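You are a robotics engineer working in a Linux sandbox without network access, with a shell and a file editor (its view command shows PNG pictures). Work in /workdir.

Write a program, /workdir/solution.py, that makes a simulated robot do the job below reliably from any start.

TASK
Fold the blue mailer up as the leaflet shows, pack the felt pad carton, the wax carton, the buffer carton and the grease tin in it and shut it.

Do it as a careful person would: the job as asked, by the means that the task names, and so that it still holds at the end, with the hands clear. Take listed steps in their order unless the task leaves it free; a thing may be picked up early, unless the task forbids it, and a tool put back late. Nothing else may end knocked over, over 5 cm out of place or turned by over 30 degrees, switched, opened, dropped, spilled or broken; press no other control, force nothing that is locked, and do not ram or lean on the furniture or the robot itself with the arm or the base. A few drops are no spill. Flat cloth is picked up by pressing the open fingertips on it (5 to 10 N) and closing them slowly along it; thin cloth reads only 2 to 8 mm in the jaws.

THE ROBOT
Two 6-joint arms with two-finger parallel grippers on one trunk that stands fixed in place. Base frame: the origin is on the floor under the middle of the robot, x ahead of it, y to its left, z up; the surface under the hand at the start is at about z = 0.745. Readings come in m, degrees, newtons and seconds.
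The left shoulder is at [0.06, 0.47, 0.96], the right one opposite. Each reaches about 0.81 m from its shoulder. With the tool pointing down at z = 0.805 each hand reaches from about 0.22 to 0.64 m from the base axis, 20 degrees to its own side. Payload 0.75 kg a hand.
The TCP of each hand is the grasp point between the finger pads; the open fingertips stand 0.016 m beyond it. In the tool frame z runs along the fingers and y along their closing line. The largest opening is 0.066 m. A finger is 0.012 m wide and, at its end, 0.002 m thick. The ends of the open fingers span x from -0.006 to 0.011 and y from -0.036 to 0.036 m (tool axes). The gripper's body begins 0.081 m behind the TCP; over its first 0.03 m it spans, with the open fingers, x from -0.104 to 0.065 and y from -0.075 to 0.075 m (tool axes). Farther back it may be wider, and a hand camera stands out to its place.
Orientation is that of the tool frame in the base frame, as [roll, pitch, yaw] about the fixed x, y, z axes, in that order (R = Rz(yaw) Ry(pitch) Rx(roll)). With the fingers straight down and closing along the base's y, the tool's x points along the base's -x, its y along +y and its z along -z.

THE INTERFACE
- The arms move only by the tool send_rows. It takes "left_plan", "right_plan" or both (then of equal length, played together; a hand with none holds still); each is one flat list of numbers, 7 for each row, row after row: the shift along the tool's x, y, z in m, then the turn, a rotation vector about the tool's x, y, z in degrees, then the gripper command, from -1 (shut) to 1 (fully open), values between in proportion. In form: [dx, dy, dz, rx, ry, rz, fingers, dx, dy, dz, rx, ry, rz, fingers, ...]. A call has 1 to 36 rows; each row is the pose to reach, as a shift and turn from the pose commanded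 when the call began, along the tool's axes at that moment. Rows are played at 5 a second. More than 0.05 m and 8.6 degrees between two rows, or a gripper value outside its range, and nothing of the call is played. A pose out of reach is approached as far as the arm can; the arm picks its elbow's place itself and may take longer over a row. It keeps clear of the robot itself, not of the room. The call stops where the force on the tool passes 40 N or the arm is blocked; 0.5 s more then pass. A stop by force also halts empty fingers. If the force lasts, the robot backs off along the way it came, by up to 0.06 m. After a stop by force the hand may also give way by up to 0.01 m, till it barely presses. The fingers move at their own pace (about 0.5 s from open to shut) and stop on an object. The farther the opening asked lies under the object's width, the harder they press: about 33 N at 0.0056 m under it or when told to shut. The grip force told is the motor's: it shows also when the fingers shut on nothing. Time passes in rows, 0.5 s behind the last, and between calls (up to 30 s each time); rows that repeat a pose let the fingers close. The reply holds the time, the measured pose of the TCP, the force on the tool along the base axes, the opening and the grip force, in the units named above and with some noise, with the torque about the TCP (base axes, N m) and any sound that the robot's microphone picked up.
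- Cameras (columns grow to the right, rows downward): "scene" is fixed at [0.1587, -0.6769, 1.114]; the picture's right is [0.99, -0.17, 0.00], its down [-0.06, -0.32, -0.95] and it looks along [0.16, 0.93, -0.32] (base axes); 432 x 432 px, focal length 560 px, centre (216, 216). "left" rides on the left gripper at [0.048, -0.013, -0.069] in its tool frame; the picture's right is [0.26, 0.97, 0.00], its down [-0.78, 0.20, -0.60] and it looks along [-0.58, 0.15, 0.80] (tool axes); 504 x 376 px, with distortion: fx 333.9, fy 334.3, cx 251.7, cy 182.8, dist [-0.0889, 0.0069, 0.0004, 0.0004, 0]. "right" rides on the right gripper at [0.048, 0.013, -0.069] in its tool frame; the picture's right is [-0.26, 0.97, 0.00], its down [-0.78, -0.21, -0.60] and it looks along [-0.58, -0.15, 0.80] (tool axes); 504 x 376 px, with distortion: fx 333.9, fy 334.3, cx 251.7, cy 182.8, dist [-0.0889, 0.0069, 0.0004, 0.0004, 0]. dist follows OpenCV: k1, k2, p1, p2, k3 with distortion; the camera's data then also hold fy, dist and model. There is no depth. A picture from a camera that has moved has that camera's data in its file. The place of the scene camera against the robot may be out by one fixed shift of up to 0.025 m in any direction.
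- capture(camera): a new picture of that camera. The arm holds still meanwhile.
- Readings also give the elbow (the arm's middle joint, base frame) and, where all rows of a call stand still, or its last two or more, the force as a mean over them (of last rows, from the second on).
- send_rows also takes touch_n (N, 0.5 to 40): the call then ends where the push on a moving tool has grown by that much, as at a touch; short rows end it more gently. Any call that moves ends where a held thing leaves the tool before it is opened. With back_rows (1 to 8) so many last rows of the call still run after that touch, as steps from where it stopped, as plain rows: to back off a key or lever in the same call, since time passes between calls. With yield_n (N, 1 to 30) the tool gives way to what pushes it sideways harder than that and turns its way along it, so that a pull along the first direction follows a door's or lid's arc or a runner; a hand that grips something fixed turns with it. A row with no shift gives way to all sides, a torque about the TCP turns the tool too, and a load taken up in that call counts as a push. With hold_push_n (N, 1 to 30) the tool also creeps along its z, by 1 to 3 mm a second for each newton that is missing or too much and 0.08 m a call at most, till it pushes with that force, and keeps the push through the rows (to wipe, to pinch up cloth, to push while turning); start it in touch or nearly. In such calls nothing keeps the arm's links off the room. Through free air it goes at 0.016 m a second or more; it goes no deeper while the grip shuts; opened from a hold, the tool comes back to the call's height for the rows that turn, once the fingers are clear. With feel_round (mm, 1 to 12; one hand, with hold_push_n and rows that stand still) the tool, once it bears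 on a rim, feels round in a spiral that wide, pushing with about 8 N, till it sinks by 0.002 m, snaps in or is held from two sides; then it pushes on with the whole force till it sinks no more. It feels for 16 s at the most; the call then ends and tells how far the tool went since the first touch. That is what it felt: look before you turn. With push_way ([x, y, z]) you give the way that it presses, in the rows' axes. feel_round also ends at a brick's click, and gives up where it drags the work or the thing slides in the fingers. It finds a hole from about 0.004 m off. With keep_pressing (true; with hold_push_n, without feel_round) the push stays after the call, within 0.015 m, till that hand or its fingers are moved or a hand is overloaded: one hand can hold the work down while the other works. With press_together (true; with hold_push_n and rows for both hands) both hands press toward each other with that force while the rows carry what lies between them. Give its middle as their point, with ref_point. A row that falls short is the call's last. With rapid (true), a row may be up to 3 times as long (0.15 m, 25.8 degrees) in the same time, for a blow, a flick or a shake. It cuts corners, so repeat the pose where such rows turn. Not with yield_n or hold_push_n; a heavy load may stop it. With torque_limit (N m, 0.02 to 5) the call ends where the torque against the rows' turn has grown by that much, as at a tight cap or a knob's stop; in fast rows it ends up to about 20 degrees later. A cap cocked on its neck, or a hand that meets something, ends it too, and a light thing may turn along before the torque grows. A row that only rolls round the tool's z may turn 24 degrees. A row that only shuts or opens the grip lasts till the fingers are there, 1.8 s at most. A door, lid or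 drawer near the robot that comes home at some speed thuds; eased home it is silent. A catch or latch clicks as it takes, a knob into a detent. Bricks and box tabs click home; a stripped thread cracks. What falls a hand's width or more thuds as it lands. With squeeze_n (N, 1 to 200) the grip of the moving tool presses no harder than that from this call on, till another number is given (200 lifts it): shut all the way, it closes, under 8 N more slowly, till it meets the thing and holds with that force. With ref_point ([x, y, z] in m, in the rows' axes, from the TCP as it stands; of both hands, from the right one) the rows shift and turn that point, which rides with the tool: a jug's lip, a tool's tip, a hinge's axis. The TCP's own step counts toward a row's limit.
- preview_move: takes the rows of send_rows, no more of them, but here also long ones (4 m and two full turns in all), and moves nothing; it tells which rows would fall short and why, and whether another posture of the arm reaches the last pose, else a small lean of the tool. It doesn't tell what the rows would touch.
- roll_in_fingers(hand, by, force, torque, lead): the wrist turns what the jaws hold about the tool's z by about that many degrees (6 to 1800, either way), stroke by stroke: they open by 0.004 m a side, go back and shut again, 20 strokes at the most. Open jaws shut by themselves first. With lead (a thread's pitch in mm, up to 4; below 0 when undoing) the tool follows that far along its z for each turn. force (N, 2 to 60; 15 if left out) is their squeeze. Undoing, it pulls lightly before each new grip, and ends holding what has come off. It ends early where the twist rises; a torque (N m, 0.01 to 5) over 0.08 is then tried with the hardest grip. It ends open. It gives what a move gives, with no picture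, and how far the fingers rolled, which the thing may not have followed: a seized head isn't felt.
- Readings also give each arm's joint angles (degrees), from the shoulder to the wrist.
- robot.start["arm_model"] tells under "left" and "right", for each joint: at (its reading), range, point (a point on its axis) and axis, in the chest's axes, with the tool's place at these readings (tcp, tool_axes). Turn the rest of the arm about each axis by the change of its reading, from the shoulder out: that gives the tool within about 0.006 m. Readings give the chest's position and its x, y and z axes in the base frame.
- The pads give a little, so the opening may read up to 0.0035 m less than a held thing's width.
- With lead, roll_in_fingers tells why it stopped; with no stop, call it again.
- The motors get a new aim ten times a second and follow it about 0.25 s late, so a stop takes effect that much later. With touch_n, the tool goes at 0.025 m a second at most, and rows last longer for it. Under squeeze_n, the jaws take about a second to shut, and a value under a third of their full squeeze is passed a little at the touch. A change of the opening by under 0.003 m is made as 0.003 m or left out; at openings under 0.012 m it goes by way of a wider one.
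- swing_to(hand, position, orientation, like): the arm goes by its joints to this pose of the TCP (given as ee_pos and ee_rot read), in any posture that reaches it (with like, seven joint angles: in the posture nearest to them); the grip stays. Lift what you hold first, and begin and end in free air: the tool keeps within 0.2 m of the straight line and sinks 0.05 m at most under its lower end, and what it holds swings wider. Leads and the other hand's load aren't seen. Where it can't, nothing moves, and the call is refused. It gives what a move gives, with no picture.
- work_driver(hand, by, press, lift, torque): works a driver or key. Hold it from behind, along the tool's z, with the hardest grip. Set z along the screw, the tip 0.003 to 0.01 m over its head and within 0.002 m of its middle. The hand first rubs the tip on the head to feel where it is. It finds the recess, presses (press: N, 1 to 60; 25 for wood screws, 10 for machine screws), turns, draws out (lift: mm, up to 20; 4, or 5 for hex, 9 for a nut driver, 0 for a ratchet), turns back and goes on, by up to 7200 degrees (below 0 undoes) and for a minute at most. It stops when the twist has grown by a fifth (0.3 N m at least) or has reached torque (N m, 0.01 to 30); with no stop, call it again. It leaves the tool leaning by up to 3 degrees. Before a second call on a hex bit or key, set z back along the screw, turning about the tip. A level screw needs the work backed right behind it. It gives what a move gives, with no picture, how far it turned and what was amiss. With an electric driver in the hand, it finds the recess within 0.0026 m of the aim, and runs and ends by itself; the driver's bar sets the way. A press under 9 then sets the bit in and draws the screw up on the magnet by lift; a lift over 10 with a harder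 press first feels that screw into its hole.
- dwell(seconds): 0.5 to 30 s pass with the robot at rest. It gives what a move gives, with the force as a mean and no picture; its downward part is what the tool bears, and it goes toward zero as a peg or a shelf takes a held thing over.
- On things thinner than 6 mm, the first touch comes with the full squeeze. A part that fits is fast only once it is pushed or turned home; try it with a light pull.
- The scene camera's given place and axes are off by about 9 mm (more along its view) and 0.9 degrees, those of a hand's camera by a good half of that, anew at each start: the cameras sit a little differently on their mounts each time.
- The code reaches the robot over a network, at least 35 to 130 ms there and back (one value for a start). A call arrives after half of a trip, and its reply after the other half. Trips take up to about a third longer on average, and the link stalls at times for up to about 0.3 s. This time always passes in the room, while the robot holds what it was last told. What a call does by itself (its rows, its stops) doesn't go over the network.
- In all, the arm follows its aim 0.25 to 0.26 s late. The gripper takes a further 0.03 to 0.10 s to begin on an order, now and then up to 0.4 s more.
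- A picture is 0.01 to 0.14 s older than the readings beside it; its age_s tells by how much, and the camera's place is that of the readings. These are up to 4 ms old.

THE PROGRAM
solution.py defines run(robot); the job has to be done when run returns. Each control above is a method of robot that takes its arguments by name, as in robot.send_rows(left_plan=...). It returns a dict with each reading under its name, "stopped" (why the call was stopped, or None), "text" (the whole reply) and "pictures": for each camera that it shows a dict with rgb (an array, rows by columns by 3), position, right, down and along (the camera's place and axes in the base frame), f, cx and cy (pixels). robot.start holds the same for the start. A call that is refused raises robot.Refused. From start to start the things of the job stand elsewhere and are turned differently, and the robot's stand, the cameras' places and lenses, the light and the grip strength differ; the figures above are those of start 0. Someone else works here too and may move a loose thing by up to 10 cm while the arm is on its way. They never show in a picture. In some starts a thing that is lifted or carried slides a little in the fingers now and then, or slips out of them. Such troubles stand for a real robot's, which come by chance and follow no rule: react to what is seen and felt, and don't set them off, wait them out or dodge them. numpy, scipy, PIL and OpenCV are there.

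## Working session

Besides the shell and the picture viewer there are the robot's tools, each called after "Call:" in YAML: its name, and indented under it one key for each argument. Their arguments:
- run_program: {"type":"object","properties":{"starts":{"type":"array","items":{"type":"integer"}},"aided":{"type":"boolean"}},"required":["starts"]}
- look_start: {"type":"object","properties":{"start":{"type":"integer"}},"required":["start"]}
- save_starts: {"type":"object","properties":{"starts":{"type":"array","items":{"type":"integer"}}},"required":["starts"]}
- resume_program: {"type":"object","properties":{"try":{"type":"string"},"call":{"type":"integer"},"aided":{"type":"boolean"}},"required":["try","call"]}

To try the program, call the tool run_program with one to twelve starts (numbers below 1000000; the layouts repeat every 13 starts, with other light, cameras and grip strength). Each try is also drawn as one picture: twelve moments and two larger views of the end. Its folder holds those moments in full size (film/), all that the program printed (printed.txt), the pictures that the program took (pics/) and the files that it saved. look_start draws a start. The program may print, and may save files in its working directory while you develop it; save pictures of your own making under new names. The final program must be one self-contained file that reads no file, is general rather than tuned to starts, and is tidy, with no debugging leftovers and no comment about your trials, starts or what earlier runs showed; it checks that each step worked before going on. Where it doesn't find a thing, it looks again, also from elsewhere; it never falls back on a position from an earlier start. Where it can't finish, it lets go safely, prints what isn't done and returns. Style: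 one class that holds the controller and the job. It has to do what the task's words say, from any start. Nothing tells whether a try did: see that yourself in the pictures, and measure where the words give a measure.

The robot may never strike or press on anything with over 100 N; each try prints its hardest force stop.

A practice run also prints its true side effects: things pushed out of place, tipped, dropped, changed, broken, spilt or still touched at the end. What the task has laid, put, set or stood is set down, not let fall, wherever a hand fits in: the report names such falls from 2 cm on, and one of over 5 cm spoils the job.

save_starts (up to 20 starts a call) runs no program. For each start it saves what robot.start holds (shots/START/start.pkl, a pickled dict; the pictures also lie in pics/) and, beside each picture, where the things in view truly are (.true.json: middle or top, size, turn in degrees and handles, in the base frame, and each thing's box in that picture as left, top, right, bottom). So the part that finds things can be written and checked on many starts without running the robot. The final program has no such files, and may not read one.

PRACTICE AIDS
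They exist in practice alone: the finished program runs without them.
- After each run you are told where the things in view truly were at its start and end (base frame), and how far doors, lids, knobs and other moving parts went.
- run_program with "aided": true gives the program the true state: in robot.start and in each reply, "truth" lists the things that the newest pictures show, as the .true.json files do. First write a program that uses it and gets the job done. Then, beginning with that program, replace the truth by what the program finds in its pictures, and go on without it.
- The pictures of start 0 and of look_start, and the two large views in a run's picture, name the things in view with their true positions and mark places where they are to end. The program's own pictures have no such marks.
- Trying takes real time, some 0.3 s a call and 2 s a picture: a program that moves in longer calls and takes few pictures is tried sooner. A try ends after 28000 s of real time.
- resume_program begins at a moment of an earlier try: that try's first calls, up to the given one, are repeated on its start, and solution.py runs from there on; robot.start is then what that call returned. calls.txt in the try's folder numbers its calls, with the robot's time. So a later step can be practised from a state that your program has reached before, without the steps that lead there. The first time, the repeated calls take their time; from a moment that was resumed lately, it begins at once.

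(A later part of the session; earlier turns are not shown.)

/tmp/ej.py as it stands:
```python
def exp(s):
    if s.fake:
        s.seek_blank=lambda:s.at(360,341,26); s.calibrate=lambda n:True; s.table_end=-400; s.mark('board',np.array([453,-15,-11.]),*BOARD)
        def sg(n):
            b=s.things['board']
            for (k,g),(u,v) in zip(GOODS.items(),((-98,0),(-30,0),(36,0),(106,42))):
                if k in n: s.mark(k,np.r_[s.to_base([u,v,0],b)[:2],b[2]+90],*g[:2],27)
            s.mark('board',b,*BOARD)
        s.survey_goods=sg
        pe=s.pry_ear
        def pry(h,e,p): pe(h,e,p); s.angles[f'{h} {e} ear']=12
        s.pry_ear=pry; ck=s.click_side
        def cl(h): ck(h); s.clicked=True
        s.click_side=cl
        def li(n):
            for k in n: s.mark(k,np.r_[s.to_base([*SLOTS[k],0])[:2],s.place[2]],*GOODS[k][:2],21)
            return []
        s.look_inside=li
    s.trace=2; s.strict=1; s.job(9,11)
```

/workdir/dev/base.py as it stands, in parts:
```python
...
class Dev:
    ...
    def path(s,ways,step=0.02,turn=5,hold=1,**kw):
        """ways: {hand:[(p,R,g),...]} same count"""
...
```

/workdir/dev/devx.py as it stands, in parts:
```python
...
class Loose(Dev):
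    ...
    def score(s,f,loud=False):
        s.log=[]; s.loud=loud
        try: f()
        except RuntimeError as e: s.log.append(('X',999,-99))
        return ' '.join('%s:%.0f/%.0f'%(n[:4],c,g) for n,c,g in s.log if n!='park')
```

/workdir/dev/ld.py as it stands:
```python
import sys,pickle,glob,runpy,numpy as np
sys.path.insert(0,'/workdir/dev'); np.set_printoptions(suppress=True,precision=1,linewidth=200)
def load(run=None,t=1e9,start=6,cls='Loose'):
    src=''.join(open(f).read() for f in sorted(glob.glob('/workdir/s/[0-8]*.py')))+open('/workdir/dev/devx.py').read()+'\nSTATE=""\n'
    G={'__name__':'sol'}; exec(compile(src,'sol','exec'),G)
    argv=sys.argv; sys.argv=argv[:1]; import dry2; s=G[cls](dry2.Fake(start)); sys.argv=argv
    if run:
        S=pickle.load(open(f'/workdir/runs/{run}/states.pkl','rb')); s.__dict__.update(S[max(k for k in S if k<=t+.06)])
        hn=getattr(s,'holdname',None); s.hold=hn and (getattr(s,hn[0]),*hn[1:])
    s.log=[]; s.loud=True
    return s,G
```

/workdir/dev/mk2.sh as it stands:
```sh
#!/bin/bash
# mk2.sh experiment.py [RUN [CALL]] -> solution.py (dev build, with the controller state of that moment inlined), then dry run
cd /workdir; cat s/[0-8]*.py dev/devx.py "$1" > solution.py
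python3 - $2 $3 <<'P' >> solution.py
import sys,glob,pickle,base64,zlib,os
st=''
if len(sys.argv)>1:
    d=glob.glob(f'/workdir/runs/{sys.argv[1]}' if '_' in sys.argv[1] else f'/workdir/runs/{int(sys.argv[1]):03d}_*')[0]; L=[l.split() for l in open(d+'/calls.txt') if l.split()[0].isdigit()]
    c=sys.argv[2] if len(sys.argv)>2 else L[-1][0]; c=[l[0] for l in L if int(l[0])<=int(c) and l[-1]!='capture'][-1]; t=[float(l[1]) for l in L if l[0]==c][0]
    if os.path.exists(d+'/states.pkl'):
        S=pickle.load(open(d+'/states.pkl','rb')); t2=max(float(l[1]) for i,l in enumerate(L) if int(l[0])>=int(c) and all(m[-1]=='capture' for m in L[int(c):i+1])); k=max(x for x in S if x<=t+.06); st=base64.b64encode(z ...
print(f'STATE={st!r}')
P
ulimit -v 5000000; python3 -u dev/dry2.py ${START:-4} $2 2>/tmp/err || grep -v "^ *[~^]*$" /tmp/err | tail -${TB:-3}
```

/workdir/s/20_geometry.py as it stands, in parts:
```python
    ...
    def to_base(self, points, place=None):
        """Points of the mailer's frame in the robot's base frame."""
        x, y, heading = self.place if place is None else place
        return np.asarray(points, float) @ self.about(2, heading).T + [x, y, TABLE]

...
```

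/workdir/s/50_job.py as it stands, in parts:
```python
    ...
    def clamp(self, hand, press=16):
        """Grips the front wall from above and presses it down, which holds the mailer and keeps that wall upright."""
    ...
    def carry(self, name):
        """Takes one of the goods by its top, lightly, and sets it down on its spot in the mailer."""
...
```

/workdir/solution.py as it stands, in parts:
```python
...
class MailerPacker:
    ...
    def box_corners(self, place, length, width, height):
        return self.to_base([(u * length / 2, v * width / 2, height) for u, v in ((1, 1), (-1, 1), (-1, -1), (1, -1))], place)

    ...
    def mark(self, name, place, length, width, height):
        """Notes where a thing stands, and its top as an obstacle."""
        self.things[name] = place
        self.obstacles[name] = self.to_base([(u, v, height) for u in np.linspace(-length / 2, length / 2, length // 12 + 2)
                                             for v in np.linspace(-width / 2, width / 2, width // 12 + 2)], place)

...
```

Call:
resume_program:
  try: "104_start6"
  call: 538
  aided: true

```text
start 6: the program ran to its end; ended at 1179 s after 101 calls; force stops 0; side effects: spares kit was pushed out of place; spares box front is still touched; picture: runs/105_start6/film.png
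truly, at the start (base frame, m): blue mailer middle [0.36, 0.341, 0.746], turned -64.0 degrees; felt pad carton middle [0.549, -0.035, 0.763], turned -101.0 degrees; blue mailer inside top [0.364, 0.343, 0.748], turned -64.0 degrees; wax carton middle [0.483, -0.021, 0.763], turned -101.0 degrees; buffer carton middle [0.418, -0.008, 0.763], turned -101.0 degrees; grease tin middle [0.341, -0.036, 0.763], turned -101.0 degrees; spares board middle [0.453, -0.015, 0.749], turned -101.0 degrees; blue mailer right inner wall middle [0.453, 0.156, 0.746], turned to 0.0 degrees (shut 90.0, open 0.0); blue mailer right front ear middle [0.334, 0.186, 0.746], turned to -0.0 degrees (shut 90.0, open 0.0); blue mailer front wall middle [0.276, 0.3, 0.746], turned to 0.0 degrees (shut 90.0, open 0.0); blue mailer right wall top middle [0.437, 0.188, 0.746], turned to 0.0 degrees (shut 90.0, open 0.0); blue mailer back wall middle [0.444, 0.383, 0.746], turned to -0.0 degrees (shut 90.0, open 0.0); blue mailer left outer wall middle [0.299, 0.463, 0.746], turned to 0.0 degrees (shut 90.0, open 0.0); blue mailer right outer wall middle [0.421, 0.22, 0.746], turned to 0.0 degrees (shut 90.0, open 0.0); blue mailer left front ear middle [0.22, 0.414, 0.746], turned to -0.0 degrees (shut 90.0, open 0.0); blue mailer left back ear middle [0.386, 0.497, 0.746], turned to 0.0 degrees (shut 90.0, open 0.0)
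truly, at the end (base frame, m): blue mailer middle [0.436, 0.055, 0.747], turned -65.0 degrees; felt pad carton middle [0.556, -0.209, 0.763], turned -98.0 degrees; blue mailer inside top [0.439, 0.057, 0.748], turned -65.0 degrees; wax carton middle [0.488, -0.199, 0.763], turned -98.0 degrees; buffer carton middle [0.423, -0.19, 0.763], turned -98.0 degrees; grease tin middle [0.347, -0.218, 0.763], turned -98.0 degrees; blue mailer front wall middle [0.38, 0.029, 0.779], turned to 89.2 degrees (shut 90.0, open 0.0); blue mailer right front ear middle [0.448, -0.05, 0.778], turned to 89.5 degrees (shut 90.0, open 0.0); blue mailer right wall top middle [0.479, -0.035, 0.812], turned to 80.2 degrees (shut 90.0, open 0.0); blue mailer right inner wall middle [0.477, -0.032, 0.781], turned to 99.1 degrees (shut 90.0, open 0.0); blue mailer right outer wall middle [0.48, -0.038, 0.779], turned to 89.6 degrees (shut 90.0, open 0.0); blue mailer right back ear middle [0.51, -0.02, 0.778], turned to 89.5 degrees (shut 90.0, open 0.0); blue mailer back wall middle [0.492, 0.082, 0.779], turned to 89.2 degrees (shut 90.0, open 0.0); blue mailer lid middle [0.493, 0.082, 0.871], turned to -0.2 degrees (shut 90.0, open 0.0); blue mailer left inner wall middle [0.394, 0.142, 0.781], turned to 99.5 degrees (shut 90.0, open 0.0); blue mailer left wall top middle [0.393, 0.146, 0.812], turned to 79.8 degrees (shut 90.0, open 0.0)
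truly, parts that move: blue mailer right inner wall turns from 90 (shut) to 0 (open) degrees: 0 at the start, 0 to 110.7 on the way, 99.1 at the end; blue mailer right front ear turns from 90 (shut) to 0 (open) degrees: -0 at the start, -0 to 94.4 on the way, 89.5 at the end; blue mailer front wall turns from 90 (shut) to 0 (open) degrees: 0 at the start, 0 to 89.4 on the way, 89.2 at the end; blue mailer right wall top turns from 90 (shut) to 0 (open) degrees: 0 at the start, 0 to 80.2 on the way, 80.2 at the end; blue mailer back wall turns from 90 (shut) to 0 (open) degrees: -0 at the start, -0 to 89.2 on the way, 89.2 at the end; blue mailer left outer wall turns from 90 (shut) to 0 (open) degrees: 0 at the start, 0 to 90.4 on the way, 89.7 at the end; blue mailer right outer wall turns from 90 (shut) to 0 (open) degrees: 0 at the start, 0 to 90.4 on the way, 89.6 at the end; blue mailer left front ear turns from 90 (shut) to 0 (open) degrees: -0 at the start, -0 to 99.1 on the way, 89.5 at the end
e=73
5 r -49,-104,51 e -1,8,3 F 11,5,-3 w2.4  M420,67,27
@1048 obs3 0.10 421,68,28 e1,2,1 riw=91(99)
2 l -30,174,85 e -0,-2,2 F 1,0,-7 w66.0  M429,62,27 liw=11 lwt=12 low=22
4 l -30,136,120 e -0,-1,3 F 1,3,-6 w66.0  liw=9 lwt=10 lfe=86 low=49
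6 l -31,93,134 e -1,-0,2 F -3,8,1 w66.0  liw=6 lwt=7 lfe=88 low=74
@1072 obs4 0.10 428,63,27 e-1,1,-0 bw=87 lfe=82 lbe=79 low=34? lwt=0? liw=0? riw=92(99)
== 10 left side creased @1072
2 l 0,142,107 e 0,1,-1 F -1,7,0 w66.0  liw=2 lwt=3 low=54 lfe=86 lbe=85
4 l 0,124,60 e 0,1,-1 F 2,-0,4 w16.4  low=65 lfe=87 lbe=87
@1090.2 pinch l -1,126,60 e -1,3,-2 F 1,-4,-1 w2.4  low=69
2 l -1,149,47 e -1,3,-2 F -2,3,1 w3.2  M429,62,27 t1 lwt=49 low=44 lfe=86 lbe=84
4 l -1,163,27 e -1,1,-1 F -1,4,4 w2.6  lwt=87 low=21 lfe=82 lbe=76
6 l -1,167,9 e -1,-2,6 F -3,14,17 w2.2  M429,62,27 lwt=112 liw=7 low=5 lbe=87 lfe=99 rbe=90
@1095.5 stamped l -1,167,9 e -1,-2,6 F -3,14,17 w2.2 
2 l 1,132,61 e 1,7,-1 F -1,9,5 w2.4  M430,61,26 lwt=56 liw=-2 low=61 lfe=87 lbe=86
3 l 1,151,47 e 1,1,1 F 3,-8,-1 w2.2  M430,61,26 lwt=61 low=40 lfe=84 lbe=83
@1105 obs5 0.12 428,63,26 e-2,2,0 bw=88 low=26? lwt=57? liw=5? riw=92(99)
== 11 left side locked @1105
2 l 0,157,18 e 0,1,-0 F 1,-0,-9 w0.0  lwt=59 low=30 liw=1 lbe=79 lfe=82
4 l 2,139,42 e 1,-3,2 F -1,3,-9 w0.0  low=55 lbe=85 lfe=86
6 l 1,115,59 e 1,-5,5 F 1,3,-7 w0.0  low=82 lbe=89 lfe=89
7 l 3,104,63 e 2,-3,7 F -3,14,8 w0.0  M431,59,26 low=90 lfe=90 lbe=90
2 l 1,119,56 e 1,-1,2 F 2,-3,-4 w0.0  M431,59,26 low=77 lfe=88 lbe=88
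4 l -1,142,41 e -1,-1,1 F 1,-2,4 w0.0  low=51 lfe=86 lbe=85
6 l 1,155,19 e 1,-1,1 F 1,-3,3 w0.0  low=43 lfe=84 lbe=83
8 l -7,188,30 e -1,-1,-1 F 1,-4,-7 w0.0 
@1132 obs6 0.10 432,63,26 e1,4,-0 low=43 lwt=57? liw=3?
2 l -11,118,55 e 1,-3,3 F 1,5,5 w66.0  M431,60,26 lwt=83 low=64 liw=3 lfe=87 lbe=87
4 l -12,85,53 e -0,0,3 F 0,13,1 w66.0  M431,59,26 lwt=74 low=90 lfe=90 lbe=90
6 l -10,78,33 e 2,-1,2 F 1,13,8 w57.2  M432,59,26 liw=19 lwt=100
8 l -11,82,20 e 1,-2,2 F -1,7,4 w38.8  M432,58,26 liw=47
10 l -11,87,19 e 1,-4,5 F -0,7,6 w27.8  M432,58,26 liw=61
@1154.0 rolled l -11,88,19 e 1,-4,5 F -0,7,6 w26.8  liw=64 lwt=96
@1160.0 sq200 rock6 l -9,91,19 e 3,3,-0 F 2,-5,2 w8.4  M436,54,25 liw=109 lwt=71
@1163.3 sq14 rock4 l -9,91,19 e 3,3,-0 F 2,-6,1 w9.6  M436,54,25
@1164.7 sq14 rock-7 l -9,92,18 e 2,4,-1 F -1,14,10 w8.8  M436,55,26 liw=101 lwt=80 heard: click, click
@1165.8 seated l -9,92,17 e 2,4,-2 F -1,15,13 w9.2 
@1179 obs7 0.10 436,60,25 e0,5,0 bw=91 low=93(90) lwt=89(80) liw=89(100)
```

```bash
cd /workdir
grep -l click runs/*/printed.txt | while read f; do echo $f; grep -A2 click $f | cut -c1-150 | tail -3; done; grep -ho "[lr]wt=[0-9]*" runs/07[7-9]*/printed.txt runs/08*/printed.txt | tr '\n' ' '; head -12 runs/105_start6/printed.txt | cut -c1-150; tail -3 runs/105_start6/calls.txt
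```

```text
runs/054_start4/printed.txt
@411.2 w12 f0 r -17,-100,13 e -0,-1,-1 F -7,-11,3 w12.5  M401,153,5 riw=99 rwt=80 heard: click, click
  L [-110.7   66.7] 36.4 [80.0, 99.3, 90.0]
@412.7 w30 f0 r -16,-99,14 e 1,-0,-0 F -1,-2,2 w30.4  rwt=82 fw=88 lid=-8
runs/070_start4/printed.txt
@503.7 in2 l 14,98,24 e 2,5,-2 F -4,13,15 w8.6  M464,82,24 liw=100 low=90 lwt=80 heard: click, click
@504.9 in3 l 14,99,23 e 2,6,-2 F -5,16,15 w9.1 
@506.1 in4 l 15,99,23 e 3,5,-2 F -5,19,14 w11.8  M465,81,24 liw=99 lwt=82
runs/076_start4/printed.txt
@455.0 rock-5 r -5,-100,16 e -2,1,-1 F -3,-10,5 w9.2  M445,70,-20 t1 riw=100 rwt=80 low=1 heard: click, click
@456.7 rock-5 r -5,-100,14 e -2,-0,-3 F -2,-9,7 w11.6 
@458.3 rock5 r -5,-99,13 e -2,1,-4 F 3,12,-2 w9.2 
runs/104_start6/printed.txt
@1005.3 sq14 rock-7 r -13,-100,14 e -2,-0,-1 F -9,-7,6 w8.6  M371,133,25 riw=100 rwt=80 fw=88 heard: click, click
@1012 obs3 0.08 373,137,26 e1,3,1 bw=88 row=90 rwt=75(80) riw=90(99)
runs/105_start6/printed.txt
@1164.7 sq14 rock-7 l -9,92,18 e 2,4,-1 F -1,14,10 w8.8  M436,55,26 liw=101 lwt=80 heard: click, click
@1165.8 seated l -9,92,17 e 2,4,-2 F -1,15,13 w9.2 
@1179 obs7 0.10 436,60,25 e0,5,0 bw=91 low=93(90) lwt=89(80) liw=89(100)
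rwt=81 lwt=83 rwt=81 lwt=83 rwt=79 lwt=83 rwt=81 rwt=79 lwt=83 rwt=79 lwt=83 rwt=79 lwt=83 rwt=79 lwt=83 rwt=79 == 9 left side raised @1012
@1025 obs0 0.07 373,136,27 e1,2,1 rwt=76(80)
@1032 obs1 0.07 373,136,27 e1,2,1 rwt=76(80) riw=91(99)
@1036.9 pinch r -63,-22,51 e -0,3,3 F -6,-3,2 w2.4  M371,134,27 fw=89 rfe=90 lw=1 rwt=80 riw=99 row=90 flap=-1 bw=88 lfe=82 rw=1
@1040 obs2 0.08 372,136,27 e0,2,0 rwt=76(80) riw=91(99)
2 r -60,-51,51 e -3,8,3 F 11,6,-3 w2.6  M387,110,27
4 r -53,-86,51 e -2,8,3 F 11,5,-4 w2.6  M409,81,27 lbe=73
5 r -49,-104,51 e -1,8,3 F 11,5,-3 w2.4  M420,67,27
@1048 obs3 0.10 421,68,28 e1,2,1 riw=91(99)
2 l -30,174,85 e -0,-2,2 F 1,0,-7 w66.0  M429,62,27 liw=11 lwt=12 low=22
4 l -30,136,120 e -0,-1,3 F 1,3,-6 w66.0  liw=9 lwt=10 lfe=86 low=49
6 l -31,93,134 e -1,-0,2 F -3,8,1 w66.0  liw=6 lwt=7 lfe=88 low=74
637 1178.9 s send_rows
638 1179.0 s capture
639 1179.1 s capture
```

```bash
cd /workdir; cat > dev/e62.py <<'E'
import sys; sys.path.insert(0,'/workdir/dev')
from ld import *
s,G=load('105_start6'); O=dict(s.obstacles); T=dict(s.things); print({k:v.round() for k,v in T.items()})
for P in eval(sys.argv[1]):
    s.place=np.array(P,float); s.obstacles=dict(O); s.things=dict(T); s.joints={'left':np.array([0,0,80,0,80,0.]),'right':np.array([30,0,80,0,80,0.])}; o=[]
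    for k,g in G['GOODS'].items():
        o.append(s.score(lambda:s.carry(k),len(sys.argv)>2)[5:]); s.mark(k,np.r_[s.to_base([*G['SLOTS'][k],0])[:2],s.place[2]],*g[:2],21)
    print(P,*o,s.score(lambda:s.clamp('left')),'corner y %.0f'%s.box_corners(s.place,126,210,0)[:,1].min())
E
python3 dev/e62.py "[(330,15,0)]" 1; python3 dev/e62.py "[(x,y,h) for x in (310,350,390) for y in (20,) for h in (-30,-15,0,15)]"
```

```text
{'board': array([ 455., -197.,  172.]), 'buffer carton': array([ 423., -185.,   83.]), 'felt pad carton': array([ 557., -204.,   83.]), 'grease tin': array([ 347., -215.,   68.]), 'wax carton': array([ 489., -194.,   83.])}
choose r q5 77 cost 371 gap 40 10 40 -8 -8 -8 -8 -8 -8 | 0/0/-97 0/0/-0 0/0/-0 0/0/-0 flap:b[ 58 -13 -71] -7 lid:b[ 58  -1 -65] -1
choose r q5 78 cost 190 gap 30 9 31 6 6 6 4 7 6 | -97/10/-0 -0/10/0 -0/10/0 -0/10/0 felt pad carton:f 5 lid:b[ 73 -28 -59] 8
choose r q5 96 cost 445 gap -15 -16 -5 16 5 0 -2 5 16 | -97/30/-0 -0/30/0 -0/30/0 -0/30/0 rw:b[  8 -40 -95] -14 rw:f 5
choose r q5 63 cost 244 gap 8 8 18 30 -2 -6 -7 2 30 | -52/30/180 -0/30/180 -0/30/180 -0/30/180 fw:f -5 lwt:f -1
(330, 15, 0) 371/-8 190/4 445/-16 244/-7 clam:112/-5 corner y -90
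{'board': array([ 455., -197.,  172.]), 'buffer carton': array([ 423., -185.,   83.]), 'felt pad carton': array([ 557., -204.,   83.]), 'grease tin': array([ 347., -215.,   68.]), 'wax carton': array([ 489., -194.,   83.])}
(310, 20, -30) 181/-0 84/4 /-99 /-99 clam:34/5 corner y -102
(310, 20, -15) 281/-8 116/3 258/-8 568/-7 clam:116/-5 corner y -98
(310, 20, 0) 371/-8 185/4 436/-16 324/-7 clam:154/-12 corner y -85
(310, 20, 15) 570/-8 378/2 606/-10 202/-2 clam:198/-16 corner y -98
(350, 20, -30) 132/4 46/3 /-99 /-99 clam:51/0 corner y -102
(350, 20, -15) 216/4 72/3 /-99 /-99 clam:52/0 corner y -98
(350, 20, 0) 356/-8 173/3 390/-17 242/-7 clam:116/-5 corner y -85
(350, 20, 15) 565/-8 420/4 695/-30 233/-7 clam:169/-14 corner y -98
(390, 20, -30) 111/4 81/3 /-99 /-99 clam:51/0 corner y -102
(390, 20, -15) 178/4 105/3 /-99 /-99 clam:51/0 corner y -98
(390, 20, 0) 345/4 282/-15 669/-36 282/-7 clam:116/-5 corner y -85
(390, 20, 15) 588/-8 538/-9 686/-14 247/-7 clam:122/-5 corner y -98
```

```bash
cd /workdir && wc -l s/*.py && cat s/00_head.py && cat dev/e62.py && cat dev/ld.py && cat dev/j.sh
```

```text
   69 s/00_head.py
   30 s/10_init.py
  152 s/20_geometry.py
  125 s/30_motion.py
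  121 s/40_plan.py
  246 s/45_vision.py
   87 s/47_goods.py
  456 s/50_job.py
  273 s/60_steps.py
 1559 total
"""Folds a roll-end mailer, packs four goods in it and shuts it.

Lengths are in mm, angles in degrees, forces in N. The mailer's frame has u toward the lid, v to the left
and z up from the table. A panel's angle is 0 when it lies flat in its parent's plane and 90 when folded.
"""
import re

import cv2
import numpy as np
from scipy.sparse.csgraph import dijkstra
from scipy.spatial import cKDTree
from scipy.spatial.distance import cdist
from scipy.spatial.transform import Rotation

HANDS = ("left", "right")
SIDE = {"left": 1, "right": -1}
TABLE = 745.0
CARD = 3.0
OPEN = 66.0
DOWN = np.array([0, 0, -1.0])

# The arms: shoulder places, joint ranges, and how the joints give under weight, friction and load.
SHOULDER = {"left": np.array([60.0, 470, 960]), "right": np.array([60.0, -470, 960])}
JOINT_RANGE = np.array([[-175, -104, 16, -175, -103, -175], [175, 70, 178, 175, 126, 175]])
STIFFNESS = np.radians([92, 265, 227, 37, 37, 15]) * 1000
FRICTION = np.array([0.22, 0.53, 0.43, 0.2, 0.15, 0.2])
SAG = np.array([0, 0.145, 0.13, 0.75, 0.6, 0]) / 1000
PLATFORM = (178, 846)

# The left gripper behind its fingers, as boxes in the tool frame: lowest and highest corner. The right is its mirror image.
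HAND_BOXES = np.array([[[-33, -75, -111], [33, 75, -81]], [[-112, -22, -140], [-33, 22, -96]],
                       [[30, -28, -105], [65, 6, -64]], [[-35, -35, -235], [35, 35, -111]]], "f")

# The blank. Each panel: parent, a point of its hinge, its direction away from the hinge, its outline.
EAR = [(63, 100), (124.5, 100), (122.4, 132.2), (108.7, 157.3), (67, 157.3), (63, 155.3)]
PANELS = {
    "base": (None, (0, 0), (0, 0), [(-61.5, -103.4), (61.5, -103.4), (61.5, 103.4), (-61.5, 103.4)]),
    "front wall": ("base", (-61.5, 0), (-1, 0), [(-61.5, 100), (-126.4, 100), (-126.4, -100), (-61.5, -100)]),
    "back wall": ("base", (61.5, 0), (1, 0), [(61.5, -100), (126.3, -100), (126.3, 100), (61.5, 100)]),
    "lid": ("back wall", (126.3, 0), (1, 0), [(126.3, -92), (246.3, -92), (246.3, 92), (126.3, 92)]),
    "flap": ("lid", (246.3, 0), (1, 0), [(246.3, 87), (285.3, 87), (295.2, 83.7), (302.4, 75.4), (304.5, 65),
             (304.5, -65), (302.4, -75.4), (295.2, -83.7), (285.3, -87), (246.3, -87)])}
for side, sign in SIDE.items():
    for name, parent, hinge, outline in (
            ("front ear", "front wall", 100, [(-u, v) for u, v in EAR]),
            ("back ear", "back wall", 100, EAR),
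            ("wing", "lid", 92, [(129.2, 92), (239.5, 92), (219.9, 147.7), (180.1, 147.8), (157.6, 133.3),
                                 (142, 119.1), (133.3, 105.7)]),
            ("outer wall", "base", 103.4, [(-63, 103.4), (63, 103.4), (63, 168.3), (-63, 168.3)]),
            ("wall top", f"{side} outer wall", 168.3, [(-59, 168.3), (59, 168.3), (59, 175), (-59, 175)]),
            ("inner wall", f"{side} wall top", 175, [(-59, 175), (59, 175), (55.9, 238.6), (-55.9, 238.6)])):
        PANELS[f"{side} {name}"] = (parent, (0, sign * hinge), (0, sign), [(u, sign * v) for u, v in outline])

# Two strips that cover the seams of the flat blank, so that it counts as one sheet.
STRIPS = [[(-55, -238), (55, -238), (55, 238), (-55, 238)], [(-116, -86), (285, -86), (285, 86), (-116, 86)]]

# The goods in packing order: length, width, and hue as a direction from the table's colour.
GOODS = {"felt pad carton": (70, 42, 194), "wax carton": (85, 26, 8), "buffer carton": (55, 40, -52),
         "grease tin": (41, 41, -88)}
SLOTS = dict(zip(GOODS, [(4, -44), (4, 2), (25, 46), (-27, 46)]))
GOODS_HEIGHT = 18.0
BOARD = (280, 150, 9.0)
TABLE_TINT = np.array([1.13, 1, 0.76])

PACKING_PLACE = (400, 70, 30)
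SHUTTING_PLACE = (410, 70, -20)


class MailerPacker:
import sys; sys.path.insert(0,'/workdir/dev')
from ld import *
s,G=load('105_start6'); O=dict(s.obstacles); T=dict(s.things); print({k:v.round() for k,v in T.items()})
for P in eval(sys.argv[1]):
    s.place=np.array(P,float); s.obstacles=dict(O); s.things=dict(T); s.joints={'left':np.array([0,0,80,0,80,0.]),'right':np.array([30,0,80,0,80,0.])}; o=[]
    for k,g in G['GOODS'].items():
        o.append(s.score(lambda:s.carry(k),len(sys.argv)>2)[5:]); s.mark(k,np.r_[s.to_base([*G['SLOTS'][k],0])[:2],s.place[2]],*g[:2],21)
    print(P,*o,s.score(lambda:s.clamp('left')),'corner y %.0f'%s.box_corners(s.place,126,210,0)[:,1].min())
import sys,pickle,glob,runpy,numpy as np
sys.path.insert(0,'/workdir/dev'); np.set_printoptions(suppress=True,precision=1,linewidth=200)
def load(run=None,t=1e9,start=6,cls='Loose'):
    src=''.join(open(f).read() for f in sorted(glob.glob('/workdir/s/[0-8]*.py')))+open('/workdir/dev/devx.py').read()+'\nSTATE=""\n'
    G={'__name__':'sol'}; exec(compile(src,'sol','exec'),G)
    argv=sys.argv; sys.argv=argv[:1]; import dry2; s=G[cls](dry2.Fake(start)); sys.argv=argv
    if run:
        S=pickle.load(open(f'/workdir/runs/{run}/states.pkl','rb')); s.__dict__.update(S[max(k for k in S if k<=t+.06)])
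        hn=getattr(s,'holdname',None); s.hold=hn and (getattr(s,hn[0]),*hn[1:])
    s.log=[]; s.loud=True
    return s,G
#!/bin/bash
# j.sh LAST [RUN [CALL]] : job build up to step LAST; PRE = python lines run before the job; NODRY skips the dry run
cd /workdir; (sed "s/    s.job(None,LAST)/    ${PRE:-pass}; s.job(${FIRST:-None},$1)/" dev/ej.py) > /tmp/ej.py; dev/mk2.sh /tmp/ej.py $2 $3 > /tmp/o.txt; tail -${N:-1} /tmp/o.txt | cut -c1-190
```

```bash
cd /workdir && cat s/40_plan.py s/60_steps.py
```

```text
    # ---- planning ----

    def stage(self, point, turns, opening=0.0, finger=0, push=None, force=(0, 0, 0), touch=(), angles=None, back=0,
              facing=0.35, place=None):
        """One stop on a hand's way: the tool poses to choose from that put a fingertip at a point.

        All is in the mailer's frame, or in that of another place. finger is 0 for the middle, or a direction for the finger lying that way.
        With push, the tip's face that looks that way comes to the point. back draws the hand back along its fingers.
        """
        turns = np.reshape(turns, (-1, 3, 3))
        tips, cost = turns @ [2, 0, 16 + back], 0
        if np.any(finger):
            tips = tips + turns[..., 1] * np.sign(turns[..., 1] @ finger)[:, None] * (opening / 2 + 1)
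        if push is not None:
            depth = np.abs(push @ turns[..., :2]) @ [6, 1 if np.any(finger) else opening / 2 + 2]
            tips = tips + depth[:, None] * push
            cost = (np.maximum(facing - turns[..., 2] @ push, 0) / 0.07) ** 2
        heading = self.about(2, (self.place if place is None else place)[2])
        return dict(position=self.to_base(point - tips, place), axes=heading @ turns, opening=opening,
                    force=heading @ force, touch=touch, angles=angles, cost=cost)

    def choose(self, hand, stages, onward=False, rigid=False):
        """The cheapest run of tool poses through the stages: clear of things, off the joints' ends, smooth."""
        before, total, trail = self.joints[hand][None], np.zeros(1), []
        for stage in stages:
            joints = np.vstack([self.joints_for(hand, stage["position"], stage["axes"], wrist) for wrist in (1, -1)])
            margin = np.minimum(joints - JOINT_RANGE[0], JOINT_RANGE[1] - joints).min(1)
            margin = np.minimum(margin, np.abs(joints[:, 4]) - 6)
            kept = np.flatnonzero(margin > 3)
            if not len(kept):
                raise RuntimeError(f"the {hand} arm cannot reach there")
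            joints, margin, kept = joints[kept], margin[kept], kept % len(stage["axes"])
            fingers = body = touched = np.full(len(joints), 99.0)
            if stage["touch"] is not None:
                fingers, body, touched = self.room(hand, joints, stage["opening"],
                                                   self.surroundings(hand, stage["angles"], stage["touch"]))
            cost = sum((np.maximum(wanted - gap, 0) / scale) ** 2 for gap, wanted, scale in (
                (fingers, 8, 3), (body, 20, 5), (touched, 0, 2), (margin, 15, 5), (-np.abs(joints[:, 3]), -110, 30)))
            cost = cost + np.broadcast_to(stage["cost"], len(stage["axes"]))[kept]
            steps = cdist(joints, before, "sqeuclidean") + 1e4 * (joints[:, None, 4] * before[:, 4] < 0)
            steps = total + (steps / 200 + (steps / 1200) ** 3 if trail or onward else np.sqrt(steps) / 100)
            if rigid and trail:
                steps = steps + 1e6 * (kept[:, None] != trail[-1][0])
            total = cost + steps.min(1)
            best = np.argsort(total)[:1500]
            total, before = total[best], joints[best]
            trail.append((kept[best], before, steps.argmin(1)[best], np.minimum(fingers + 5, body)[best]))
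        index, way, gaps = total.argmin(), [], []
        for stage, (kept, joints, parents, gap) in zip(stages[::-1], trail[::-1]):
            way.insert(0, (stage["position"][kept[index]], stage["axes"][kept[index]], stage["opening"], stage["force"],
                           joints[index]))
            gaps.insert(0, gap[index])
            index = parents[index]
        self.note(hand, way, gaps, total.min())
        return way

    def travel(self, hand, target, rest=1):
        """Takes the hand through free air to a pose, round whatever stands in the way."""
        opening, ends = target[2], np.array([self.joints[hand], target[4]])
        clouds = self.surroundings(hand)

        def gap(joints):
            fingers, body, _ = self.room(hand, joints, max(opening, self.opening[hand]), clouds)
            tips, tools = self.pose_of(hand, joints)
            height = tips[:, 2] + 16 * tools[:, 2, 2] - opening / 2 * np.abs(tools[:, 2, 1]) - TABLE
            return np.minimum(np.minimum(fingers, body), height)

        def line(a, b):
            return np.linspace(a, b, int(np.abs((b - a) * [2, 2, 1.5, 1, 1, 0.7]).max() / 4) + 2)

        shares = self.random.uniform(-0.1, 1.1, (300, 1))
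        nodes = ends[0] + shares * (ends[1] - ends[0]) + self.random.normal(size=(300, 6)) * [15, 15, 15, 20, 20, 30]
        tips, tools = self.pose_of(hand, ends)
        backed = [self.joints_for(hand, tips - out * tools[..., 2] + [0, 0, up], tools, ends)
                  for out, up in ((40, 0), (0, 40), (60, 60), (120, 0), (0, 140))]
        nodes = np.vstack([*backed, nodes - [0, 15, 0, 0, 0, 0]])
        nodes = nodes[((nodes > JOINT_RANGE[0] + 5) & (nodes < JOINT_RANGE[1] - 5)).all(1) & (np.abs(nodes[:, 4]) > 15)]
        nodes = np.vstack([ends, nodes[gap(nodes) > 25]])
        lengths = np.linalg.norm((nodes[:, None] - nodes[None]) * [2, 2, 1.5, 1, 1, 0.7], axis=-1) + 5
        lengths += 60 * (nodes[:, None, 4] * nodes[:, 4] < 0)
        allowed, checked = np.minimum(np.r_[gap(ends) - 2, np.full(len(nodes) - 2, 20)], 20), set()
        while True:
            parents = dijkstra(lengths, False, 1, return_predecessors=True)[1]
            route = [0]
            while route[-1] != 1:
                route.append(parents[route[-1]])
            legs = [leg for leg in zip(route, route[1:]) if leg not in checked]
            if not legs or len(checked) > 400:
                break
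            for a, b in legs:
                joints = line(nodes[a], nodes[b])
                steps = np.arange(len(joints))
                short = np.minimum(np.minimum(allowed[a] + steps, allowed[b] + steps[::-1]), 20) - gap(joints)
                lengths[a, b] = lengths[b, a] = lengths[a, b] + 100 * max(short.max(), 0)
                checked.add((a, b))
        rows = []
        for a, b in zip(route, route[1:]):
            for joints in line(nodes[a], nodes[b])[:0:-2][::-1]:
                if abs(joints[4]) > 8 or nodes[a, 4] * nodes[b, 4] > 0:
                    if joints[4] * (rows[-1][0] if rows else self.joints[hand])[4] < 0:
                        self.play(hand, rows, 0)
                        self.swing(hand, joints)
                        rows = []
                    rows.append((joints, opening, np.zeros(3)))
        self.play(hand, rows, rest)

    def leaning(self, toward, spread=90, tilts=(0, 61)):
        """The tool turns whose fingers lean within a range of tilts and near a heading."""
        fingers = self.turns[:, :, 2]
        tilt = np.degrees(np.arccos(np.clip(-fingers[:, 2], -1, 1)))
        aside = (np.degrees(np.arctan2(fingers[:, 1], fingers[:, 0])) - toward + 180) % 360 - 180
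        return self.turns[(tilt >= tilts[0] - 0.1) & (tilt <= tilts[1] + 0.1) & ((np.abs(aside) <= spread) | (tilt < 1))]

    def forking(self, toward, tilts, sways=(0,), twists=(0,)):
        """The tool turns whose closing line runs toward a heading, tilted along it and swayed about it."""
        return np.array([self.about(2, toward + twist) @ self.about(1, -tilt) @ self.about(0, sway) @ self.lean(0, 0, roll)
                         for twist in twists for tilt in tilts for sway in sways for roll in (90, -90)])

    def note(self, *what):
        pass


    # ---- the job ----

    def let_go(self, back=60):
        """Takes the holding hand off the mailer."""
        hand, pinned = self.holder, self.hold and self.hold[0] == self.pin_base
        self.holder = self.hold = None
        if hand:
            if not pinned:
                self.nudge(hand, force=(0, 0, 0), rest=0)
                self.grip(hand, max(self.opening[hand], 36))
            self.release(hand, back, 10)

    def back_off(self):
        """Opens both hands and draws them back, as far as they can be."""
        self.holder = self.hold = self.carried = None
        for hand in HANDS:
            try:
                self.anchor(hand)
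                if self.fingertip(hand)[2] < 260:
                    self.grip(hand, min(self.last[f"{hand}_width"] * 1000 + 14, OPEN))
                    self.release(hand, 70, 20)
            except (RuntimeError, self.robot.Refused) as trouble:
                print(f"the {hand} hand could not draw back: {trouble}")

    def secure(self, *hold):
        """Holds the mailer in a certain way, given as a method, a hand and what else that takes."""
        if hold != self.hold:
            if self.hold:
                self.let_go()
                self.survey()
            hold[0](*hold[1:])
            self.holder, self.hold = hold[1], hold
            self.survey()

    def is_at(self, goal, within=(15, 18, 6)):
        return (np.abs(self.place - goal) < within).all()

    def bring(self, hand, goal):
        """Has a hand clamp the front wall, and hold the mailer so at a place."""
        self.secure(self.clamp, hand)
        if not self.is_at(goal, (12, 12, 5)):
            self.drag(hand, goal)
            self.survey()

    def seek_blank(self):
        """Finds the flat blank in the scene picture and the left hand's, looking round for it if need be."""
        for spot in (None, (380, 220), (380, 380), (400, 60)):
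            if spot:
                self.look_from("left", self.lookouts("left", spot, (380, 430)))
            if self.find_blank([self.sample_mailer(self.view(camera), True) for camera in ("left", "scene")]):
                return
        raise RuntimeError("the blank is not found")

    def take_bearings(self, count):
        for _ in range(3):
            if self.calibrate(count):
                return
            self.seek_blank()
        raise RuntimeError("the cameras do not agree on the blank")

    def shift_board(self, goal, names):
        """Drags the board, with these goods on it, toward a place; tells whether it got there."""
        spots = [(u, v, 0) for u in range(-60, 61, 6) for v in (-20, 0, 20)]
        for _ in range(4):
            place = self.things["board"]
            if np.linalg.norm(goal - place[:2]) < 18:
                return True
            self.slide("right", place, goal, spots, BOARD[2], 20, ["board"])
            self.things["board"] = np.r_[goal, place[2]]
            self.survey_goods(names)
        return False

    def shift_blank(self, goal):
        """Drags and turns the blank, while its front wall lies flat, till it is near to a place."""
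        for _ in range(7):
            if self.is_at(goal):
                return
            self.let_go()
            turn = np.clip(goal[2] - self.place[2], -25, 25) * (not self.is_at(goal, (999, 999, 6)))
            spot = goal[:2] - self.turned_place(turn)[:2] + self.place[:2]
            if np.linalg.norm(spot - self.place[:2]) > (35 if turn else 0):
                self.slide("left", self.place, spot, [(u, 0, toward) for u in (-15, 15) for toward in (0, 45, 90, 135)], CARD, 16)
                self.place = np.r_[spot, self.place[2]]
            else:
                self.turn_blank(turn)
            self.survey()

    def lay_out(self):
        """Gets to know the table, and puts the blank where both arms reach it, clear of the board and the leaflet."""
        self.seek_blank()
        self.take_bearings(4)
        x, y, _ = self.place
        back = self.to_base(self.panel_points["flap"])[:, 0].max() + 25
        self.obstacles["leaflet"] = np.array([(back + 0.4 * z, y + aside, TABLE + z)
                                              for aside in range(-260, 261, 20) for z in range(0, 261, 20)])
        self.survey_goods(GOODS)
        self.home = self.things["board"]
        for _ in range(2):
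            board = self.things["board"]
            edge = self.box_corners(board, *BOARD)[:, 1].max()
            self.shift_board(board[:2] - [0, max(min(edge + 105, board[1] - self.table_end - 80), 0)], GOODS)
        self.survey()
        y = max(self.box_corners(self.things["board"], *BOARD)[:, 1].max() + 260, 160)
        self.spots = {"back": np.array([min(x + 15, 340), y, 5]), "front": np.array([420, y, -18])}
        self.shift_blank(self.spots["back"])
        self.take_bearings(9)

    def raise_wall(self, end):
        """Does the next thing toward standing a wall up: prising its ear off the table, or swinging it by that ear."""
        wall = f"{end} wall"
        if not self.is_at(self.spots[end], (22, 25, 8)):
            self.shift_blank(self.spots[end])
        self.secure(self.pin_base, "right", wall)
        if self.angles[wall] + self.angles[f"left {end} ear"] < 9 and self.angles[wall] < 20:
            self.pry_ear("left", end, 6)
        else:
            self.fold_wall("left", end)

    def tuck_ear(self, side, end):
        self.bring(self.other(side), (410, 170, 0))
        self.right_back_wall(side)
        self.fold_ear(side, side, end)

    def right_back_wall(self, hand, least=70):
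        """Pushes the back wall upright by a wing, if it leans."""
        if self.angles["back wall"] < least:
            self.push_panel(hand, "back wall", (190, SIDE[hand] * 130), self.angles["back wall"] - 10, 94,
                            self.leaning(-90 * SIDE[hand], 90, (10, 61)), 1, f"{hand} wing")
            self.survey("back wall")

    def raise_side(self, side):
        self.bring(self.other(side), (410, 185, 10) if side == "right" else (425, 65, 27))
        self.lift_side(side)

    def curl_side(self, side):
        self.bring(self.other(side), (370, 80, 15) if side == "right" else (425, 65, 27))
        self.crease_side(side)

    def lock_side(self, side):
        """Rolls a side down and clicks it home. For the first side, the back and front walls are held upright in turn."""
        holder, first = self.other(side), not self.is_locked(self.other(side))
        self.bring(holder, (380, 125, 28) if side == "right" else (425, 65, 27))
        if first:
            self.secure(self.clamp_ear, holder)
        wall = f"{side} outer wall"
        if self.angles[wall] < 37:
            self.push_panel(side, wall, (0, SIDE[side] * 158), self.angles[wall] - 14, 92,
                            self.leaning(-90 * SIDE[side], 50, (30, 51)), 4)
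            self.angles[wall] = 40
            self.survey(*self.chain(side, 0))
        self.clicked = False
        self.roll_side(side)
        self.show(side, 'rolled')
        self.angles.update(self.chain(side, 90, 60, 118))
        if first:
            self.let_go(50)
            self.holder = side
            self.survey()
            self.clamp(holder, 8)
            self.holder, self.hold = holder, (self.clamp, holder)
        else:
            self.nudge(holder, force=(0, 0, -8))
        self.click_side(side)
        self.nudge(side, force=(0, 0, 0), rest=0)
        self.grip(side, 30)
        self.release(side, 70, 10)
        self.nudge(holder, force=(0, 0, -16))
        if self.clicked:
            self.angles.update({**self.chain(side, 89, 89, 89), f"{side} front ear": 90, f"{side} back ear": 90,
                                "back wall": 88, "front wall": 88})
        else:
            self.angles.update(self.chain(side, 45, 60, 55))

    def is_locked(self, side):
        return self.angles[f"{side} outer wall"] > 80 and self.angles[f"{side} inner wall"] > 75

    def is_packed(self, name):
        u, v, _ = self.to_mailer(self.box_corners(self.things[name], *GOODS[name][:2], 0)).T
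        return np.abs(u - 3).max() < 62 and np.abs(v).max() < 88

    def look_inside(self, names):
        """Looks into the mailer for these goods; returns those that are not seen there."""
        names = set(names)
        for toward in (0, 90, -90):
            view = self.look_from("right", self.lookouts("right", self.place[:2], (250, 290), self.place[2] + toward, 45, (0, 15)))
            for name in sorted(names):
                place = self.find_goods(view, name, CARD)
                if place is not None and self.footing(place) == CARD:
                    self.mark(name, place, *GOODS[name][:2], CARD + GOODS_HEIGHT)
                    names.remove(name)
            if not names:
                break
        return names

    def pack(self, name):
        if not self.is_at(PACKING_PLACE):
            self.bring("left", PACKING_PLACE)
        self.let_go()
        self.survey()
        self.survey_goods([name] if self.footing(self.things[name]) != CARD else [])
        try:
            self.carry(name)
        except RuntimeError as trouble:
            print(trouble)
            self.back_off()
        self.survey_goods(self.look_inside([name]))

    def crease_lid(self, hand, fold):
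        if not self.is_at(SHUTTING_PLACE):
            self.bring("left", SHUTTING_PLACE)
        self.secure(self.clamp_side, self.other(hand))
        fold(hand)

    def shut(self):
        self.secure(self.press_ridge, "left")
        self.shut_lid("right")
        self.release("right")
        self.let_go()
        self.angles["lid"] = 90

    def tidy_up(self):
        """Slides the shut mailer out of the way, and the board back to where it stood."""
        self.survey_goods([])
        if np.linalg.norm(self.home[:2] - self.things["board"][:2]) > 18:
            goal = np.array([self.place[0], self.box_corners(self.home, *BOARD)[:, 1].max() + 160, self.place[2]])
            if goal[1] > self.place[1] + 20:
                self.slide("left", self.place, goal[:2], [(0, 0, 90), (0, 0, 0)], 68, 12, ["lid"])
                self.place = goal
                self.survey("lid")
            self.shift_board(self.home[:2], [])

    def steps(self):
        """The job in its order: what is to be so, how to tell, how to work toward it, and what hinges that turns."""
        def past(name, angle):
            return lambda: self.angles[name] > angle

        for end in ("back", "front"):
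            yield (f"{end} wall up", past(f"{end} wall", 68), lambda: self.raise_wall(end), [f"{end} wall", f"right {end} ear", f"left {end} ear"], 8)
        for side in HANDS:
            for end in ("front", "back"):
                yield (f"{side} {end} ear in", past(f"{side} {end} ear", 68), lambda: self.tuck_ear(side, end),
                       [f"{end} wall", f"{side} {end} ear"], 3)
        for side in HANDS[::-1]:
            hinges = ["back wall", *self.chain(side, 0)]
            yield f"{side} side raised", past(f"{side} outer wall", 20), lambda: self.raise_side(side), hinges, 3
            yield f"{side} side creased", past(f"{side} wall top", 40), lambda: self.curl_side(side), hinges, 3
            yield f"{side} side locked", lambda: self.is_locked(side), lambda: self.lock_side(side), hinges, 4
        for name in GOODS:
            yield f"{name} packed", lambda: self.is_packed(name), lambda: self.pack(name), None, 4
        yield "flap folded", past("flap", 75), lambda: self.crease_lid("right", self.fold_flap), ["lid", "flap"], 3
        for hand in HANDS[::-1]:
            yield f"{hand} wing folded", past(f"{hand} wing", 80), lambda: self.crease_lid(hand, self.fold_wing), ["lid", f"{hand} wing"], 3
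        yield "lid shut", past("lid", 86), self.shut, ["lid"], 3
        yield ("board back in its place", lambda: np.linalg.norm(self.home[:2] - self.things["board"][:2]) < 25,
               self.tidy_up, None, 2)

    def see_to(self, what, done, work, hinges, tries):
        """Works at a step and looks at the outcome, till it is done or the tries are used up."""
        for _ in range(tries):
            if done():
                return
            try:
                work()
            except (RuntimeError, self.robot.Refused) as trouble:
                print(f"{what}: {trouble}")
                self.note_trouble()
                self.back_off()
                hinges = hinges or []
            if hinges is not None:
                self.survey(*hinges)
        if not done():
            raise RuntimeError(f"it did not get the {what}")
```

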